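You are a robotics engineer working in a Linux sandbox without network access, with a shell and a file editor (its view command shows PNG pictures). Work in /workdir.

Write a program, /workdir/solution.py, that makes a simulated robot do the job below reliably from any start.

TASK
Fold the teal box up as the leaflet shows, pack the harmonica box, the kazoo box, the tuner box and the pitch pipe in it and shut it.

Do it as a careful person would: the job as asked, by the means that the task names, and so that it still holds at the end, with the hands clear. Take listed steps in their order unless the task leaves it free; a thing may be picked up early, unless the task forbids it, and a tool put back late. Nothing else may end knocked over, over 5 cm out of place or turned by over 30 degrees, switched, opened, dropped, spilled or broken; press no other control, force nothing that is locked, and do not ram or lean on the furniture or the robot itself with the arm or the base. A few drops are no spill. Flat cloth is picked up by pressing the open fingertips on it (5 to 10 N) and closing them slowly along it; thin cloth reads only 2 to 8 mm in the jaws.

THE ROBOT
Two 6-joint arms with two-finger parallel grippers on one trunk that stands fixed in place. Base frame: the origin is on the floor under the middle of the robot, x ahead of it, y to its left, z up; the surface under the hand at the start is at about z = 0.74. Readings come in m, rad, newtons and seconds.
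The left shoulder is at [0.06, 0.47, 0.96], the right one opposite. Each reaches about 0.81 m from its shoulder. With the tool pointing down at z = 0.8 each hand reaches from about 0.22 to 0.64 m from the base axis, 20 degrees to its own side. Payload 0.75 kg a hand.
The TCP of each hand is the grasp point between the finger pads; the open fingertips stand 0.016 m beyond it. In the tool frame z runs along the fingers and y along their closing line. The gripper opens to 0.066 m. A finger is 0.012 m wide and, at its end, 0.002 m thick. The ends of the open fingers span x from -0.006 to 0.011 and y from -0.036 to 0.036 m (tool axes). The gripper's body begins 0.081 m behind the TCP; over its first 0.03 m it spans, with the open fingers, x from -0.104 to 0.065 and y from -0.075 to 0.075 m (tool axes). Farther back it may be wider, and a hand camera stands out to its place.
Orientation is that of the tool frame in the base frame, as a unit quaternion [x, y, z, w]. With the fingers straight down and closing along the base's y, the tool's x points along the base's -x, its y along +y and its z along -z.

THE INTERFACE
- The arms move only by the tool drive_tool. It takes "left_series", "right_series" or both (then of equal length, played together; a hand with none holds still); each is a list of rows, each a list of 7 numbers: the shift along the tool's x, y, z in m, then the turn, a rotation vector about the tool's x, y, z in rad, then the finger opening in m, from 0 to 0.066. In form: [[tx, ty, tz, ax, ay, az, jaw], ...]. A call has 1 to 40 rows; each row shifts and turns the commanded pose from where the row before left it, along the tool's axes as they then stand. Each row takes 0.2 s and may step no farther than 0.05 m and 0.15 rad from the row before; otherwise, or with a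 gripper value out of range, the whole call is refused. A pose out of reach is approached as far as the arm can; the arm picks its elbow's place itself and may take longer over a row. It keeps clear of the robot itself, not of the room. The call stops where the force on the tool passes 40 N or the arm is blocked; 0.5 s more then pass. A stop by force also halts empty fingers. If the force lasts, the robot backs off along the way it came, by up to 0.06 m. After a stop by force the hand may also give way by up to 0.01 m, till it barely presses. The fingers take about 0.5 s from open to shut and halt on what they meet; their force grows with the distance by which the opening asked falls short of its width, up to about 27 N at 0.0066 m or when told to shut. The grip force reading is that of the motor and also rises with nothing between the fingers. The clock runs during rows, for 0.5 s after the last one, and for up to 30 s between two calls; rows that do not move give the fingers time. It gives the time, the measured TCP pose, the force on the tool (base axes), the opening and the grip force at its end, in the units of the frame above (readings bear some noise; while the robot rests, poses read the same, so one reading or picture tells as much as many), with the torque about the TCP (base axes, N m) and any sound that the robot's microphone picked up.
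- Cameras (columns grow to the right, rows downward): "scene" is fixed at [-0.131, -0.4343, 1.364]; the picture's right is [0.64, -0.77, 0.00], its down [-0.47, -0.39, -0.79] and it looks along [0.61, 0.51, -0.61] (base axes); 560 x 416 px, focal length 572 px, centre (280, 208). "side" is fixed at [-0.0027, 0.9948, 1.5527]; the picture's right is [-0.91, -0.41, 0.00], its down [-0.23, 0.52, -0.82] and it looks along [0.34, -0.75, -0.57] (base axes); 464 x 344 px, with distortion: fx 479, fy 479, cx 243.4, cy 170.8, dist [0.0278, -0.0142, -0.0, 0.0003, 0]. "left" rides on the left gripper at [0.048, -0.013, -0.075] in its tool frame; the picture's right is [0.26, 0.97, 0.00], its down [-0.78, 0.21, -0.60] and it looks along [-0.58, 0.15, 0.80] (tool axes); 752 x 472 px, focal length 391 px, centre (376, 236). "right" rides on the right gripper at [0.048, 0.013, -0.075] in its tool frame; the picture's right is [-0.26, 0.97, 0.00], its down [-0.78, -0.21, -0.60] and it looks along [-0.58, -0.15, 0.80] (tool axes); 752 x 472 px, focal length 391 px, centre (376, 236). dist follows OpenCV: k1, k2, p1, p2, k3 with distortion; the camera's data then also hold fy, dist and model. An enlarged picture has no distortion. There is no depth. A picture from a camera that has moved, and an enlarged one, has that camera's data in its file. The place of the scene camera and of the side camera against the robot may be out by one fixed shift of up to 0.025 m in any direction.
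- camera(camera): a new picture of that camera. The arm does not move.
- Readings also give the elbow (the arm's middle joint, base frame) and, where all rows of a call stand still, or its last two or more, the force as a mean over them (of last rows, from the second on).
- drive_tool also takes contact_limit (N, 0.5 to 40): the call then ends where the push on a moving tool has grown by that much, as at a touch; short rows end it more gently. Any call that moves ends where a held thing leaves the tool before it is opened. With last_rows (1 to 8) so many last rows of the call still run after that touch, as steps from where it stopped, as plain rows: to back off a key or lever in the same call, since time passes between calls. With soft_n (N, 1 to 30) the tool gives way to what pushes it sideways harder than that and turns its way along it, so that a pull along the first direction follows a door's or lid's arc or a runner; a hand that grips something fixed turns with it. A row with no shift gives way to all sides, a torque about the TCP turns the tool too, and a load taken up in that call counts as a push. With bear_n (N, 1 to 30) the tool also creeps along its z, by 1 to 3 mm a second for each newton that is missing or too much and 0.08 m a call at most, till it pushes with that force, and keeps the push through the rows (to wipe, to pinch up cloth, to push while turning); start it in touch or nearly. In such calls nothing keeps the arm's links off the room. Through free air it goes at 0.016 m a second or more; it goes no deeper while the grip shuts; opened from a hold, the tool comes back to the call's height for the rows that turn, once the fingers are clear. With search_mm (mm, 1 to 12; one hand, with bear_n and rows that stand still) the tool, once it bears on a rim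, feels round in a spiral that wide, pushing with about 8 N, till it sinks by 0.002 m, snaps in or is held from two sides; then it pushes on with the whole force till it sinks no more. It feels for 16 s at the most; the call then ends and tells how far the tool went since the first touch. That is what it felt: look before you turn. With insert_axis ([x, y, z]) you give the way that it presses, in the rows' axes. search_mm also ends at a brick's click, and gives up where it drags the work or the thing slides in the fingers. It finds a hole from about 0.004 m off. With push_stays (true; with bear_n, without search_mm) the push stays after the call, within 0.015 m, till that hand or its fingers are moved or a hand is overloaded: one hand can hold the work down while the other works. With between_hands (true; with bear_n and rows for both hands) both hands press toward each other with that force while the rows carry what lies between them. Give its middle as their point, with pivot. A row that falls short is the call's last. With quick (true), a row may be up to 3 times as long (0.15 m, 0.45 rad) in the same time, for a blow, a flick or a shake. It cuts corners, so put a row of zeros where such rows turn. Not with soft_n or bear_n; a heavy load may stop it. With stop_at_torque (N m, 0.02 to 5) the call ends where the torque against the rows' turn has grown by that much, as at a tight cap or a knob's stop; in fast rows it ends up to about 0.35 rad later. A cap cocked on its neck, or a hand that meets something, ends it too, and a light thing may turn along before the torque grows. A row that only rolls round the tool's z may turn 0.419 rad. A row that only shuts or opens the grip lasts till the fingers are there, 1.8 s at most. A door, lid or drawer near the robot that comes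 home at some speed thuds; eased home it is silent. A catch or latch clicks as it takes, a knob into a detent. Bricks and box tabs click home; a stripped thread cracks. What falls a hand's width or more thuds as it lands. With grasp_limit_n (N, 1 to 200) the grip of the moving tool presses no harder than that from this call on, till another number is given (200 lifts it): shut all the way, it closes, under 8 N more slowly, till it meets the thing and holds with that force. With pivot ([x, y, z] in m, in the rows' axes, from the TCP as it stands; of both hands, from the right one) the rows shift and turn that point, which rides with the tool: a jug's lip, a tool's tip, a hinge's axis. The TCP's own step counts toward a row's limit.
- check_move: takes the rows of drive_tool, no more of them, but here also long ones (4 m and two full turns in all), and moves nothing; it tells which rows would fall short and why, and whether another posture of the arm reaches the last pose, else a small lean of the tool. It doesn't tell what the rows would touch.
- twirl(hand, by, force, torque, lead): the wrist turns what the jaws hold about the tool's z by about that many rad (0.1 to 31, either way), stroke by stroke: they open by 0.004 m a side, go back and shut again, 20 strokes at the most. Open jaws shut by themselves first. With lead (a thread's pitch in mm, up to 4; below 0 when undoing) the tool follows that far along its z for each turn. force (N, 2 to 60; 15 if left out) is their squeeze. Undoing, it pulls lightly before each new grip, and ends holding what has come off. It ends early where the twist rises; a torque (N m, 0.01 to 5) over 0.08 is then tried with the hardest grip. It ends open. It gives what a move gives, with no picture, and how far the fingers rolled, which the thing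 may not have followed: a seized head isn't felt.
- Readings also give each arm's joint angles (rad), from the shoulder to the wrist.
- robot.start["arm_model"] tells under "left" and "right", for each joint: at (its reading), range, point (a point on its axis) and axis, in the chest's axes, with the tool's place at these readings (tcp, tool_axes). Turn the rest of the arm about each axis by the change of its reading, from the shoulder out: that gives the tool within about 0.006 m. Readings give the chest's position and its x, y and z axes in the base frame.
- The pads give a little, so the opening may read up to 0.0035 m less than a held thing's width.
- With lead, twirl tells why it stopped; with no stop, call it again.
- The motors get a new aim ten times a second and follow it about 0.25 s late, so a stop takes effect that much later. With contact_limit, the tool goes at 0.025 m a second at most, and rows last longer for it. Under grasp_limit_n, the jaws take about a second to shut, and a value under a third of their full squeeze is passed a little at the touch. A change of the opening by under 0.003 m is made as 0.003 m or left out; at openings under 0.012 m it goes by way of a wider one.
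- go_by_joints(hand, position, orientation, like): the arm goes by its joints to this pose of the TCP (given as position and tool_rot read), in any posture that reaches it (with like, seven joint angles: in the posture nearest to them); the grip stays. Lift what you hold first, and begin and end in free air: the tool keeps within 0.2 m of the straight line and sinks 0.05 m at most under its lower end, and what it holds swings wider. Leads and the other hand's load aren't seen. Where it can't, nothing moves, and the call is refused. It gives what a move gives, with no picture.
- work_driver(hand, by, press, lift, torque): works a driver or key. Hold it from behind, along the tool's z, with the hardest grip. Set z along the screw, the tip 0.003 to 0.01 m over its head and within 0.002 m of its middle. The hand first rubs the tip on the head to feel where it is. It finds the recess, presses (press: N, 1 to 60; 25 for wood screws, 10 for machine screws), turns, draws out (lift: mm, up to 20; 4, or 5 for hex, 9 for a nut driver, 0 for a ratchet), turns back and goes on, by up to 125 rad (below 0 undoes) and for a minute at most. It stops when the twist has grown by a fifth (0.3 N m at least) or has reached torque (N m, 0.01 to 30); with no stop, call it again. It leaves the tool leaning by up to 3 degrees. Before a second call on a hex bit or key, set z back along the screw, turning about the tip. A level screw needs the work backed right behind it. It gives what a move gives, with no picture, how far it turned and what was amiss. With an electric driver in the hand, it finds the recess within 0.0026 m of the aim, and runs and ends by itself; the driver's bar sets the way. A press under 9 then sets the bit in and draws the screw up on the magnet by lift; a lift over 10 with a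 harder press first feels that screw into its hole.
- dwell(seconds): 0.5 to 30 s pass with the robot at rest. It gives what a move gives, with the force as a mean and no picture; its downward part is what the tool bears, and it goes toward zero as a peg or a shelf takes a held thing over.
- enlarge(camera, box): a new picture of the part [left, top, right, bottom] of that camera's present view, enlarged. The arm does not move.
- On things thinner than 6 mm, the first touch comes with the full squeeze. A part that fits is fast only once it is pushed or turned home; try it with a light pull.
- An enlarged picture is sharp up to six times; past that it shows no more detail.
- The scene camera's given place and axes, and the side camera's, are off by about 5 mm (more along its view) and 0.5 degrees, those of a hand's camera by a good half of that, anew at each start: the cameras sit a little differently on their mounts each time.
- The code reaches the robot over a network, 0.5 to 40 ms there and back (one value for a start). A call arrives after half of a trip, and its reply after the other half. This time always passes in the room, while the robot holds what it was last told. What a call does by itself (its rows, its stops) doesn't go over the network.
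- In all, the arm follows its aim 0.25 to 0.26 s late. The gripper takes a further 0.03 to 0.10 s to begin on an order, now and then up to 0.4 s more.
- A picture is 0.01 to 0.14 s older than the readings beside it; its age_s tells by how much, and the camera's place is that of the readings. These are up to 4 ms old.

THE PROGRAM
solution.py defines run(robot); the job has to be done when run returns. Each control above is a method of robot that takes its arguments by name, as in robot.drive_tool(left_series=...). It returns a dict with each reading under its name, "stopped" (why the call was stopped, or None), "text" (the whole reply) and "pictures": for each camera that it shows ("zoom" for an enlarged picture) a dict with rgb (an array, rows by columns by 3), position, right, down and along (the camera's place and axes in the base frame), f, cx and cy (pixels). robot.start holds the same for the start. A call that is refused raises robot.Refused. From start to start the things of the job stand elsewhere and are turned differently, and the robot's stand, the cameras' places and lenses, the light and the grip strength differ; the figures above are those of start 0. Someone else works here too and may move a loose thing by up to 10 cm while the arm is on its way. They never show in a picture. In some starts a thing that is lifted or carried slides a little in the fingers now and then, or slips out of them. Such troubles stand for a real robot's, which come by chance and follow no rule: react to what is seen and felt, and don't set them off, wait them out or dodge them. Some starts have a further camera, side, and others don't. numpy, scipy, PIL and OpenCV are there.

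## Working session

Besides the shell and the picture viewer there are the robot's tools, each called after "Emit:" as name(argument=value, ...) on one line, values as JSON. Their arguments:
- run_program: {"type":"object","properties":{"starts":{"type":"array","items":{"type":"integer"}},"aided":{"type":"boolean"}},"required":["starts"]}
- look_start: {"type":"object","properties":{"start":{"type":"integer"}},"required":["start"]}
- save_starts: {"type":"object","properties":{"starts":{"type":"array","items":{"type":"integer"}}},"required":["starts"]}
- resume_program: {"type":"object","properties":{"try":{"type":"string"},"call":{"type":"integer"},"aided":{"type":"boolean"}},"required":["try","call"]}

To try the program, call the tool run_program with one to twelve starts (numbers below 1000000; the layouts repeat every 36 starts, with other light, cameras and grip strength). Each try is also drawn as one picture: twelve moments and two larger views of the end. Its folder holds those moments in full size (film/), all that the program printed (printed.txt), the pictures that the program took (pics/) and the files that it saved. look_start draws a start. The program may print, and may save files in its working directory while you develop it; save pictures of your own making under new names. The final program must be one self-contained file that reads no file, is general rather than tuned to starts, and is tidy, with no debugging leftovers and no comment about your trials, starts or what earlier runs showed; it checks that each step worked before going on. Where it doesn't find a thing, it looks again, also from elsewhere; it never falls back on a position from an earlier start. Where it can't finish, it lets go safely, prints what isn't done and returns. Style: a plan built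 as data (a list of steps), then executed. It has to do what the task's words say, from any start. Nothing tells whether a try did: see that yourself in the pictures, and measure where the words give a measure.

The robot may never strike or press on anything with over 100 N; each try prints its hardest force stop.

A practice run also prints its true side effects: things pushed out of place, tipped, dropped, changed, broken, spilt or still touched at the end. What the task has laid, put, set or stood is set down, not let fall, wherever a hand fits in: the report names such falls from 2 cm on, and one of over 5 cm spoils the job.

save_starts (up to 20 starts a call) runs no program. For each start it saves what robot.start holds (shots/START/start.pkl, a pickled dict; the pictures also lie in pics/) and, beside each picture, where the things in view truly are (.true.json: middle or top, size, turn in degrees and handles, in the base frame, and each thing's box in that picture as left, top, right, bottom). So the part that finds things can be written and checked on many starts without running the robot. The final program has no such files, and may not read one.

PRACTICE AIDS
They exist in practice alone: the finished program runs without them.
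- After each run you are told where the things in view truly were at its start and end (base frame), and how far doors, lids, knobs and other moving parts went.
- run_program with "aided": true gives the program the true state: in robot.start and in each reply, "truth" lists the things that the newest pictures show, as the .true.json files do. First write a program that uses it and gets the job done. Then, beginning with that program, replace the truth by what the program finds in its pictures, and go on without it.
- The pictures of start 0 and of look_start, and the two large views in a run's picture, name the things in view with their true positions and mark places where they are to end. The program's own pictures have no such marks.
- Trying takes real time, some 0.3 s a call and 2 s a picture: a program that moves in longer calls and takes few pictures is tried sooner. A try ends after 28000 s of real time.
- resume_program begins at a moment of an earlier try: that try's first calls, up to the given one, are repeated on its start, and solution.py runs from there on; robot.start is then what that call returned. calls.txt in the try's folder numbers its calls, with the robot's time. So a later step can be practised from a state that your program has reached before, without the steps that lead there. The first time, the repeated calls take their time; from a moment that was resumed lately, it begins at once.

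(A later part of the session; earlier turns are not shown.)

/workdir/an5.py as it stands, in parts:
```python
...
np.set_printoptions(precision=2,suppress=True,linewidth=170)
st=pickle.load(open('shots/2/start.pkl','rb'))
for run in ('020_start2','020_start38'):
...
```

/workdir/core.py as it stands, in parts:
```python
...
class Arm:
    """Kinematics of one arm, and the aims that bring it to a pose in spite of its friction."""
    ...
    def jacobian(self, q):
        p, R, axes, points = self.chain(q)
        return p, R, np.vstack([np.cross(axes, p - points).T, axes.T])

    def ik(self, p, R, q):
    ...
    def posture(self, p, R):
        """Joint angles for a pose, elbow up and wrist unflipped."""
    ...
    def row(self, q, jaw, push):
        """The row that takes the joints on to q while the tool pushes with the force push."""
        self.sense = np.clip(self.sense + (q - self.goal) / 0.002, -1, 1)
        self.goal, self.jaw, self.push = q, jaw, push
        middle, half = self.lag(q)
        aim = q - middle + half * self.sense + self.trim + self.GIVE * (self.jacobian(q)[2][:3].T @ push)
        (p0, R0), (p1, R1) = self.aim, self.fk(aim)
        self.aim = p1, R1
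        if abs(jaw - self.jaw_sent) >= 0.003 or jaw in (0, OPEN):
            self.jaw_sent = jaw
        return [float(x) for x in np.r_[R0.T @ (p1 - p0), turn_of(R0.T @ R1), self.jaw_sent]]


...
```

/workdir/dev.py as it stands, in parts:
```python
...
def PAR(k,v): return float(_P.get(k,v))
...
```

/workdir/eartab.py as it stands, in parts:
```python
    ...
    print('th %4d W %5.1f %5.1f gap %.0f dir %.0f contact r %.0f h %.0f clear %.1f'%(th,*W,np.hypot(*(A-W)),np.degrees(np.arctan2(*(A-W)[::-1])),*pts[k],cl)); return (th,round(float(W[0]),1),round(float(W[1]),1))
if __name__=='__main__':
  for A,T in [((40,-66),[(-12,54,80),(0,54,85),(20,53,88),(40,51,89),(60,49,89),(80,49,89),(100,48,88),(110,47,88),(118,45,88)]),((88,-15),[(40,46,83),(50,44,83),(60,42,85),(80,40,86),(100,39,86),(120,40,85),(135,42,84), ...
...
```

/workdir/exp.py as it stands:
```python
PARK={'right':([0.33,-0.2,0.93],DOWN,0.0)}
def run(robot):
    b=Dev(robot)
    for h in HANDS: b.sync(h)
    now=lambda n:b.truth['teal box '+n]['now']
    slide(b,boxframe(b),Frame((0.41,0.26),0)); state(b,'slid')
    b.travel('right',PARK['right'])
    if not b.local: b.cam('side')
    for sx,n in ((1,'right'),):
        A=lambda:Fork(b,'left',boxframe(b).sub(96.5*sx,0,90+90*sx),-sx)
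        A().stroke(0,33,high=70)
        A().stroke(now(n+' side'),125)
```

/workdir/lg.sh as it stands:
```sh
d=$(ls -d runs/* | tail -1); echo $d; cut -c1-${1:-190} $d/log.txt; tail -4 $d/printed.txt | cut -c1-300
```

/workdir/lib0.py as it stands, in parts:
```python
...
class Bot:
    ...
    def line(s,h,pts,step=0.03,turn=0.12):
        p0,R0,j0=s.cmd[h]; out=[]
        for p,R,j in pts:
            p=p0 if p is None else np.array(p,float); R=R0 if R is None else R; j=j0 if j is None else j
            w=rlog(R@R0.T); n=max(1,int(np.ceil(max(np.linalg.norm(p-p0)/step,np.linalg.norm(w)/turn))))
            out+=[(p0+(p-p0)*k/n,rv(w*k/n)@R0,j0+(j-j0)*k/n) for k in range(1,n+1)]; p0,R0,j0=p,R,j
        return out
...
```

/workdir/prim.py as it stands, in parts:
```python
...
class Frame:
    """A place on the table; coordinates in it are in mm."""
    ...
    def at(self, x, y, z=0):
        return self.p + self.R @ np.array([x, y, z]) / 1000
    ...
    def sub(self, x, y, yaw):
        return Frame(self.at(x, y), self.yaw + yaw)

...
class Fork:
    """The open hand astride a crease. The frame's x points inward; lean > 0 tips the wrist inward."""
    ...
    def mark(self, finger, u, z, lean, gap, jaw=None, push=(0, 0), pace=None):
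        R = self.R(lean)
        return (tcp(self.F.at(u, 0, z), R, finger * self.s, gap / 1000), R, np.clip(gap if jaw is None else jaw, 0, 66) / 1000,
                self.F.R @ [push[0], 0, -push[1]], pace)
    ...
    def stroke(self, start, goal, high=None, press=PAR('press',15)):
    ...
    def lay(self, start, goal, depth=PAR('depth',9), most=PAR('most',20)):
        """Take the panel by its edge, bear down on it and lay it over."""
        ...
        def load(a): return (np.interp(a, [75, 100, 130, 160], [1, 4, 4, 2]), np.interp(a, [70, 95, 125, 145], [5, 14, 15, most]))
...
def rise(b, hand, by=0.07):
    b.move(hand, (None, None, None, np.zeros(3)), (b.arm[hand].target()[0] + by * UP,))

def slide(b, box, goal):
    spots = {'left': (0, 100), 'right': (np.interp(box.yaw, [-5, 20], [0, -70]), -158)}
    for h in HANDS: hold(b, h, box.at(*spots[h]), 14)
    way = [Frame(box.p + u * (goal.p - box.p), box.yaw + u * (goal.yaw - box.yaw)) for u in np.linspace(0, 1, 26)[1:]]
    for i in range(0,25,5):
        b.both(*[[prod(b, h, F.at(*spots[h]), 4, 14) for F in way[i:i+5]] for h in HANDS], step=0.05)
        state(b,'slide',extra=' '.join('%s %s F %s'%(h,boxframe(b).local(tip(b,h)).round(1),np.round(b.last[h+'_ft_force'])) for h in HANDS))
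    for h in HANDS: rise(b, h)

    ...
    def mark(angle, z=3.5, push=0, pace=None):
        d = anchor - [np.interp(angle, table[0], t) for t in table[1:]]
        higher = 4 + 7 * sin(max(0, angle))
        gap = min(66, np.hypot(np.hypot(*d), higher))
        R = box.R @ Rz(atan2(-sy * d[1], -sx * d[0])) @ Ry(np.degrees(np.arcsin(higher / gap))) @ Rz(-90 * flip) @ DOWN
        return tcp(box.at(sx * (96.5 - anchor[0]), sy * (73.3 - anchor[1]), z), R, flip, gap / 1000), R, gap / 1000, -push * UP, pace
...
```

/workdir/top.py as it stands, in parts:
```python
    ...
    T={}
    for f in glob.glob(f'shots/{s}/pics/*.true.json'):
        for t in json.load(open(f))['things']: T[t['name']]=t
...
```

```bash
cd /workdir && python3 - <<'E'
s=open('core.py').read()
s=s.replace("""        aim = q - middle + half * self.sense + self.trim + self.GIVE * (self.jacobian(q)[2][:3].T @ push)
""","""        torque = self.jacobian(q)[2][:3].T @ push
        sense = self.sense.copy()
        sense[1:3] += (np.sign(torque) - sense)[1:3] * min(1, np.linalg.norm(push) / 8)
        aim = q - middle + half * sense + self.trim + self.GIVE * torque
""")
open('core.py','w').write(s)
s=open('prim.py').read()
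s=s.replace("4, 14) for F","4, 10) for F").replace("box.at(*spots[h]), 14)","box.at(*spots[h]), 10)")
open('prim.py','w').write(s)
s=open('exp.py').read()
s=s.replace("""        A().stroke(now(n+' side'),125)
""","""        for k in range(4):
            A().stroke(now(n+' side'),125)
            if now(n+' side')>56: break
        A().lay(now(n+' side'),150); rise(b,'left',0.03)
""")
open('exp.py','w').write(s)
E
cat core.py dev.py prim.py exp.py > solution.py
```

```text
(no output)
```

Emit:
run_program(starts=[2], aided=true)

```text
start 2: the program ran to its end; ended at 129 s after 141 calls; force stops 0; side effects: rec case was pushed out of place; rec rest was pushed out of place; picture: runs/025_start2/film.png
truly, at the start (base frame, m): teal box middle [0.399, 0.106, 0.741], turned 19.0 degrees; harmonica box middle [0.383, -0.19, 0.759], turned -88.0 degrees; teal box inside top [0.398, 0.107, 0.743], turned 19.0 degrees; kazoo box middle [0.456, -0.186, 0.759], turned -85.0 degrees; tuner box middle [0.309, -0.195, 0.759], turned -91.0 degrees; pitch pipe middle [0.533, -0.181, 0.757], turned -86.0 degrees; goods board middle [0.423, -0.188, 0.744], turned -86.0 degrees; teal box left side middle [0.285, 0.066, 0.741], turned to 0.0 degrees (shut 90.0, open 0.0); teal box left front ear middle [0.318, -0.031, 0.741], turned to -0.0 degrees (shut 90.0, open 0.0); teal box left back ear middle [0.252, 0.161, 0.741], turned to 0.0 degrees (shut 90.0, open 0.0); teal box inner wall middle [0.449, -0.041, 0.741], turned to -0.0 degrees (shut 90.0, open 0.0); teal box front wall middle [0.432, 0.01, 0.741], turned to -0.0 degrees (shut 90.0, open 0.0); teal box wall top middle [0.441, -0.016, 0.741], turned to -0.0 degrees (shut 90.0, open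 0.0); teal box back wall middle [0.366, 0.201, 0.741], turned to -0.0 degrees (shut 90.0, open 0.0); teal box left lid wing middle [0.229, 0.258, 0.741], turned to 0.0 degrees (shut 90.0, open 0.0); teal box lid middle [0.334, 0.291, 0.741], turned to 0.0 degrees (shut 90.0, open 0.0)
truly, at the end (base frame, m): teal box middle [0.409, 0.242, 0.742], turned 9.0 degrees; harmonica box middle [0.383, -0.19, 0.759], turned -88.0 degrees; teal box inside top [0.409, 0.243, 0.743], turned 9.0 degrees; kazoo box middle [0.456, -0.186, 0.759], turned -85.0 degrees; tuner box middle [0.309, -0.195, 0.759], turned -91.0 degrees; pitch pipe middle [0.533, -0.181, 0.757], turned -86.0 degrees; teal box right side middle [0.509, 0.258, 0.765], turned to 79.9 degrees (shut 90.0, open 0.0); teal box right back ear middle [0.493, 0.357, 0.765], turned to -1.3 degrees (shut 90.0, open 0.0); teal box right front ear middle [0.526, 0.157, 0.765], turned to -1.3 degrees (shut 90.0, open 0.0); teal box back wall middle [0.393, 0.341, 0.742], turned to 0.0 degrees (shut 90.0, open 0.0); teal box front wall middle [0.425, 0.142, 0.742], turned to -0.0 degrees (shut 90.0, open 0.0); teal box wall top middle [0.43, 0.115, 0.742], turned to -0.1 degrees (shut 90.0, open 0.0); teal box inner wall middle [0.434, 0.088, 0.742], turned to 0.1 degrees (shut 90.0, open 0.0); goods board middle [0.423, -0.188, 0.744], turned -86.0 degrees; teal box right lid wing middle [0.486, 0.456, 0.742], turned to 0.2 degrees (shut 90.0, open 0.0); teal box left side middle [0.29, 0.222, 0.742], turned to 0.3 degrees (shut 90.0, open 0.0)
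truly, parts that move: teal box left side turns from 90 (shut) to 0 (open) degrees: 0 at the start, 0 to 0.3 on the way, 0.3 at the end; teal box left front ear turns from 90 (shut) to 0 (open) degrees: -0 at the start, -0 to 0.2 on the way, 0.2 at the end; teal box left back ear turns from 90 (shut) to 0 (open) degrees: 0 at the start, 0 to 0.2 on the way, 0.1 at the end; teal box inner wall turns from 90 (shut) to 0 (open) degrees: -0 at the start, -0 to 0.3 on the way, 0.1 at the end; teal box front wall turns from 90 (shut) to 0 (open) degrees: -0 at the start, -0.2 to 0.2 on the way, -0 at the end; teal box wall top turns from 90 (shut) to 0 (open) degrees: -0 at the start, -0.1 to -0 on the way, -0.1 at the end; teal box back wall turns from 90 (shut) to 0 (open) degrees: -0 at the start, -0 to 0.7 on the way, 0 at the end; teal box left lid wing turns from 90 (shut) to 0 (open) degrees: 0 at the start, 0 to 0.6 on the way, 0.5 at the end
```

```bash
cd /workdir && sh lg.sh
```

```text
runs/025_start2
17.8 slide box 401,121,20   left [  1.2 102.6   2.2] F [  5. -12.  13.] right [ -70.3 -158.1    2.9] F [ -7. -17.  21.]
19.4 slide box 406,149,18   left [  2.6 105.1   1.9] F [  6. -12.  13.] right [ -69.8 -157.9    3.1] F [ -3. -17.  21.]
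21.0 slide box 411,179,15   left [  3.6 108.    1.9] F [  4. -10.  11.] right [ -69.6 -156.6    3.6] F [ -1. -14.  20.]
22.6 slide box 415,208,13   left [  5.  110.2   1.4] F [ 3. -8. 14.] right [ -70.  -154.3    4.3] F [ 7. -1. 22.]
24.2 slide box 421,236,10   left [  4.6 111.4   1.2] F [ 2. -7. 17.] right [ -70.9 -148.7    5.5] F [  2. -10.  22.]
27.4 slid box 418,239,10   
38.8 stand box 418,239,10   out -52.4,-1.0 in 13.6,1.8 gap 66.0 grip 0.4 F -10,6,18
45.1 touch box 419,239,10   out -49.5,-1.2 in 12.6,1.5 gap 62.2 grip 8.8 F -12,7,15
48.3 *fold 33 box 417,239,10  RS=34 out -38.9,25.9 in 15.6,2.1 gap 59.5 grip 8.1 F -12,10,18
51.2 rest box 416,240,10  RS=10 out -50.8,16.5 in 14.7,15.5 gap 65.5 grip 0.0 F -4,2,-7
56.7 stand box 416,240,10  RS=10 out -50.3,0.2 in 15.2,1.4 gap 65.5 grip 0.1 F 2,-0,22
62.9 touch box 416,240,10  RS=10 out -47.6,0.5 in 14.9,1.7 gap 62.5 grip 6.6 F -10,5,22
66.6 *fold 62 box 416,240,10  RS=64 out -26.2,38.5 in 14.8,3.7 gap 53.7 grip 6.8 F -9,5,20
69.6 rest box 413,241,10  RS=23 out -49.5,19.2 in 13.3,9.7 gap 63.5 grip 0.2 F -1,0,-8
75.8 stand box 413,241,10  RS=23 out -51.5,2.4 in 13.5,1.9 gap 65.0 grip 0.0 F -13,7,17
81.9 touch box 412,241,11  RS=23 out -42.8,1.5 in 14.0,1.9 gap 56.8 grip 5.6 F -5,3,18
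85.3 *fold 75 box 412,241,11  RS=78 out -21.5,32.8 in 13.6,3.1 gap 46.0 grip 5.5 F -6,4,19
88.3 rest box 410,242,10  RS=37 out -45.7,23.1 in 11.4,13.6 gap 57.8 grip 0.1 F -1,-1,-9
92.4 stand box 410,242,10  RS=37 out -45.0,1.7 in 20.5,1.6 gap 65.5 grip 0.0 F -7,3,20
94.3 touch box 410,242,10  RS=44 out -33.1,1.4 in 20.4,2.0 gap 53.5 grip 2.6 F -7,4,21
98.8 *fold 101 box 410,242,10  RS=108 out -3.1,23.7 in 20.8,3.2 gap 31.5 grip 0.1 F -1,0,24
101.4 rest box 408,242,10  RS=55 out -43.4,18.8 in 16.8,13.3 gap 60.5 grip 0.1 F -3,3,-8
104.3 stand box 408,242,10  RS=55 out -34.4,1.3 in 31.4,1.5 gap 65.8 grip 0.0 F -1,0,20
106.0 touch box 408,242,10  RS=61 out -21.9,1.0 in 30.6,1.5 gap 52.5 grip 0.8 F -9,6,23
109.2 *fold 103 box 408,242,10  RS=105 out 1.2,11.6 in 31.8,2.1 gap 32.0 grip 1.9 F -8,6,23
111.4 rest box 406,242,10  RS=56 out -32.4,11.0 in 27.6,11.0 gap 60.0 grip 0.0 F -0,0,-7
114.8 *grip box 405,242,10  RS=59 out -24.4,35.6 in -20.5,36.3 gap 4.0 grip 23.4 F -8,4,0
119.6 *swung box 404,242,10  RS=139 RF=-4 RB=-4 out 30.3,27.9 in 32.3,26.1 gap 2.7 grip 23.0 F -8,7,14
122.2 *laid box 389,241,9  RS=141 RF=-10 RB=-10 out 35.9,18.6 in 47.2,8.7 gap 15.0 grip 6.9 F -6,3,19
128.2 *rest box 409,242,9  RS=80 RF=-1 RB=-1 out -17.7,64.2 in 18.3,64.1 gap 36.0 grip 0.0 F -13,10,-4
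```

View /workdir/runs/025_start2/film.png

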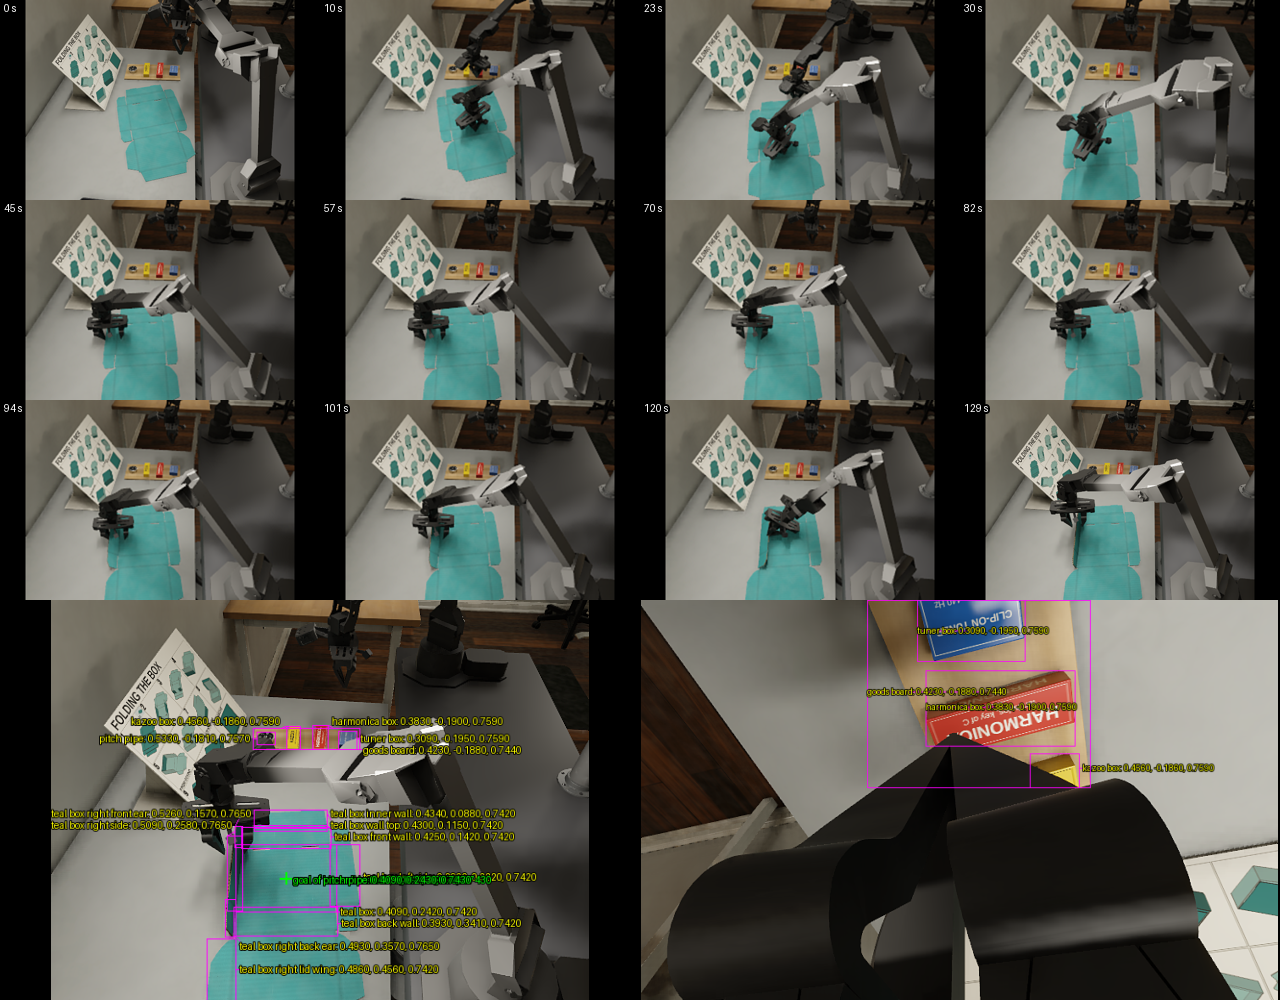

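```bash
cd /workdir
python3 - <<'E'
import json,glob,numpy as np,cv2
def proj(c,P):
    d=P-np.array(c['position']); z=d@np.array(c['along'])
    return np.stack([c['cx']+c['f']*(d@np.array(c['right']))/z, c['cy']+c['f']*(d@np.array(c['down']))/z],-1)
S=450
Y,X=np.meshgrid(np.arange(0.75,0.40,-1/S),np.arange(0.70,0.12,-1/S))
P=np.stack([X,Y,0*X+0.742],-1); tiles=[]
for s in range(20):
    ims=[]
    for cam in ('side','scene'):
        try: c=json.load(open(f'shots/{s}/pics/000_{cam}.json'))
        except: continue
        uv=proj(c,P).astype(np.float32)-0.5; v=cv2.remap(cv2.imread(f'shots/{s}/pics/000_{cam}.png'),uv[...,0],uv[...,1],cv2.INTER_LINEAR)
        ims.append(((v.max(2)>60).mean()+(0.25 if c['position'][1]<0.4 else 0),v))
    w=np.ascontiguousarray(max(ims,key=lambda t:t[0])[1])
    for y in (0.5,0.55,0.6): cv2.line(w,(int((0.75-y)*S),0),(int((0.75-y)*S),400),(0,0,255) if y==0.5 else (0,255,255),1)
    for x in (0.2,0.25,0.3): cv2.line(w,(130,int((0.7-x)*S)),(160,int((0.7-x)*S)),(0,255,0),1)
    cv2.putText(w,str(s),(5,20),0,0.6,(0,255,255),2); tiles.append(w)
cv2.imwrite('tmp/m.png',np.vstack([np.hstack(tiles[i:i+10]) for i in range(0,20,10)]))
E
```

```text
(no output)
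```

View /workdir/tmp/m.png

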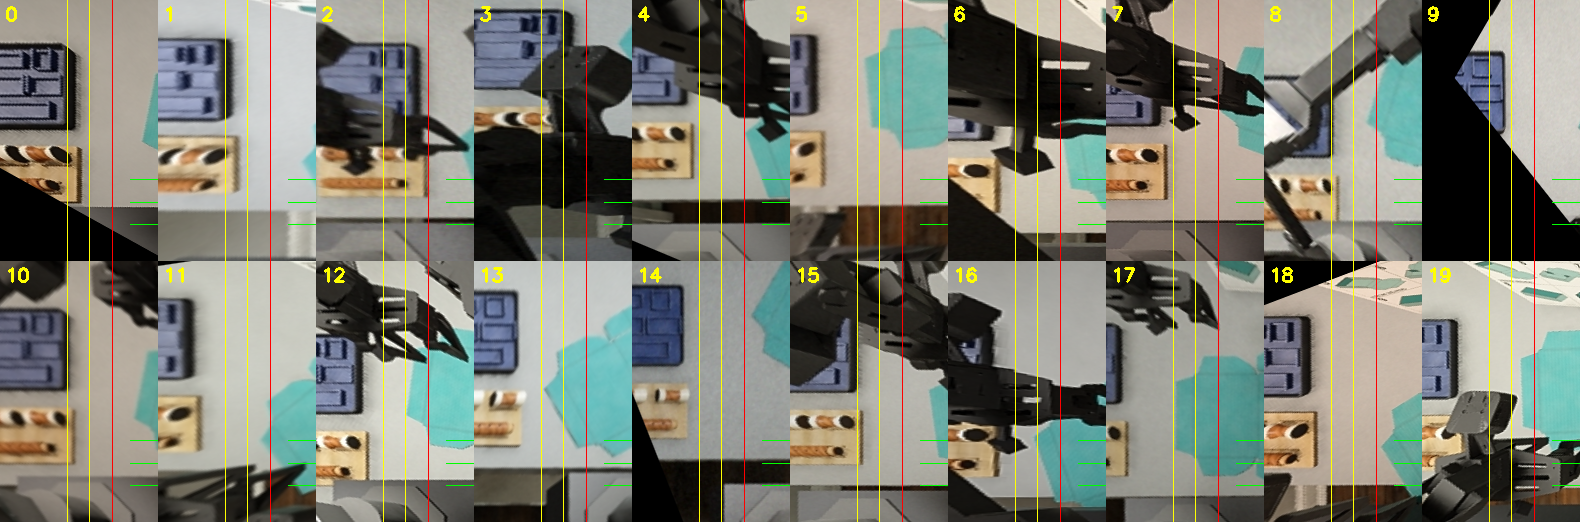

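```bash
cd /workdir
cat > reach.py <<'E'
import json,glob,pickle,sys
exec(open('core.py').read()); PAR=lambda k,v:v
def tipoff(side,j): return np.array([0.002,side*j/2,0.016])
def tcp(P,R,side=0,j=0): return P-R@tipoff(side,j)
exec(open('prim.py').read())
def truth(s):
    T={}
    for f in glob.glob(f'shots/{s}/pics/*.true.json'):
        for t in json.load(open(f))['things']: T[t['name']]=t
    return T
arm=Arm('left',pickle.load(open('shots/2/start.pkl','rb')))
def test(marks,arm=arm):
    far=0;low=9;q=None
    for m in marks:
        p,R=m[:2]; far=max(far,np.linalg.norm(p-0.2*R[:,2]-arm.shoulder))
        for v in [(x,y,z) for x in(-.022,.068) for y in(-.073,.073) for z in(-.1,-.073) if x<0 or 0]+[(.068,.03,-.07),(.068,-.03,-.07),(.022,.073,-.073),(.022,-.073,-.073),(-.115,0,-.1)]:
            P=p+R@v
            if P[2]<0.845: low=min(low,P[0])
        try: q=arm.posture(p,R) if q is None else arm.ik(p,R,q)
        except Unreachable as e: return 'NO %s'%str(e)[10:75]
    return 'ok %.3f slab %.3f'%(far,min(low,0.999))
def forkmarks(F,flip):
    f=Fork(None,'left',F,flip)
    return [f.mark(1,12,70,-2.6,66),f.mark(1,12,3.5,-2.6,66),f.mark(1,15,3.5,20,55),f.mark(1,20,3.5,42,45),f.mark(1,32,3.5,42,25),f.mark(-1,36,20,42,15),f.mark(-1,-20,36,-10,3),f.mark(-1,-25,36,-28,3)][:-1]
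if __name__=='__main__':
  for s in range(20):
    t=truth(s)['teal box']; B=Frame(t['centre'],t['yaw'])
    print(s,np.round(t['centre'][:2],2),t['yaw'],'| L',test(forkmarks(B.sub(-96.5,0,0),1)),'| L-',test(forkmarks(B.sub(-96.5,0,0),-1))[:20],'| R',test(forkmarks(B.sub(96.5,0,180),-1))[:20])
E
python3 reach.py; python3 -c "
import pickle;m=pickle.load(open('/workdir/shots/2/start.pkl','rb'))['arm_model']['left'];print(m['range'])"
```

```text
0 [0.39 0.09] -11.0 | L ok 0.581 slab 0.195 | L- ok 0.578 slab 0.195 | R NO too far
1 [0.45 0.1 ] 31.0 | L ok 0.571 slab 0.270 | L- NO joint at its end  | R NO too far
2 [0.4  0.11] 19.0 | L ok 0.543 slab 0.209 | L- NO joint at its end  | R ok 0.579 slab 0.334
3 [0.48 0.16] -37.0 | L NO joint at its end [ 6.45694381e-01  1.23278961e+00  6.47162925e-01 | L- NO joint at its end  | R NO too far
4 [0.42 0.16] 20.0 | L ok 0.529 slab 0.233 | L- NO joint at its end  | R ok 0.569 slab 0.359
5 [0.52 0.24] 5.0 | L NO too far | L- NO joint at its end  | R NO too far
6 [0.42 0.19] 9.0 | L ok 0.522 slab 0.222 | L- ok 0.520 slab 0.221 | R ok 0.571 slab 0.345
7 [0.4  0.16] -20.0 | L ok 0.544 slab 0.204 | L- ok 0.543 slab 0.205 | R NO too far
8 [0.4  0.21] -18.0 | L ok 0.518 slab 0.213 | L- ok 0.517 slab 0.214 | R ok 0.578 slab 0.324
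9 [0.38 0.07] -21.0 | L NO joint at its end [ 0.82192532  1.21566625  0.6715494   0.31750532 | L- NO joint at its end  | R NO too far
10 [0.35 0.14] -11.0 | L ok 0.518 slab 0.159 | L- ok 0.516 slab 0.159 | R ok 0.571 slab 0.274
11 [0.45 0.22] 38.0 | L ok 0.500 slab 0.281 | L- NO joint at its end  | R ok 0.532 slab 0.387
12 [0.38 0.24] -8.0 | L ok 0.477 slab 0.182 | L- ok 0.475 slab 0.183 | R ok 0.534 slab 0.298
13 [0.5  0.28] 28.0 | L ok 0.545 slab 0.320 | L- ok 0.542 slab 0.318 | R ok 0.590 slab 0.440
14 [0.47 0.19] -30.0 | L NO joint at its end [ 0.58842543  1.19997382  0.70383848  0.04619355 | L- NO joint at its end  | R NO too far
15 [0.38 0.13] 8.0 | L ok 0.526 slab 0.182 | L- NO joint at its end  | R ok 0.569 slab 0.304
16 [0.36 0.2 ] 19.0 | L ok 0.457 slab 0.168 | L- NO joint at its end  | R ok 0.498 slab 0.293
17 [0.37 0.28] -1.0 | L ok 0.448 slab 0.175 | L- ok 0.446 slab 0.175 | R ok 0.504 slab 0.293
18 [0.38 0.2 ] 31.0 | L ok 0.459 slab 0.200 | L- NO joint at its end  | R ok 0.491 slab 0.316
19 [0.42 0.2 ] 2.0 | L ok 0.522 slab 0.223 | L- ok 0.520 slab 0.223 | R ok 0.575 slab 0.342
[[-3.05433, 3.05433], [-1.81514, 1.22173], [0.0, 0.0], [0.03491, 3.10669], [-3.05433, 3.05433], [-1.8326, 2.19911], [-3.05433, 3.05433]]
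```

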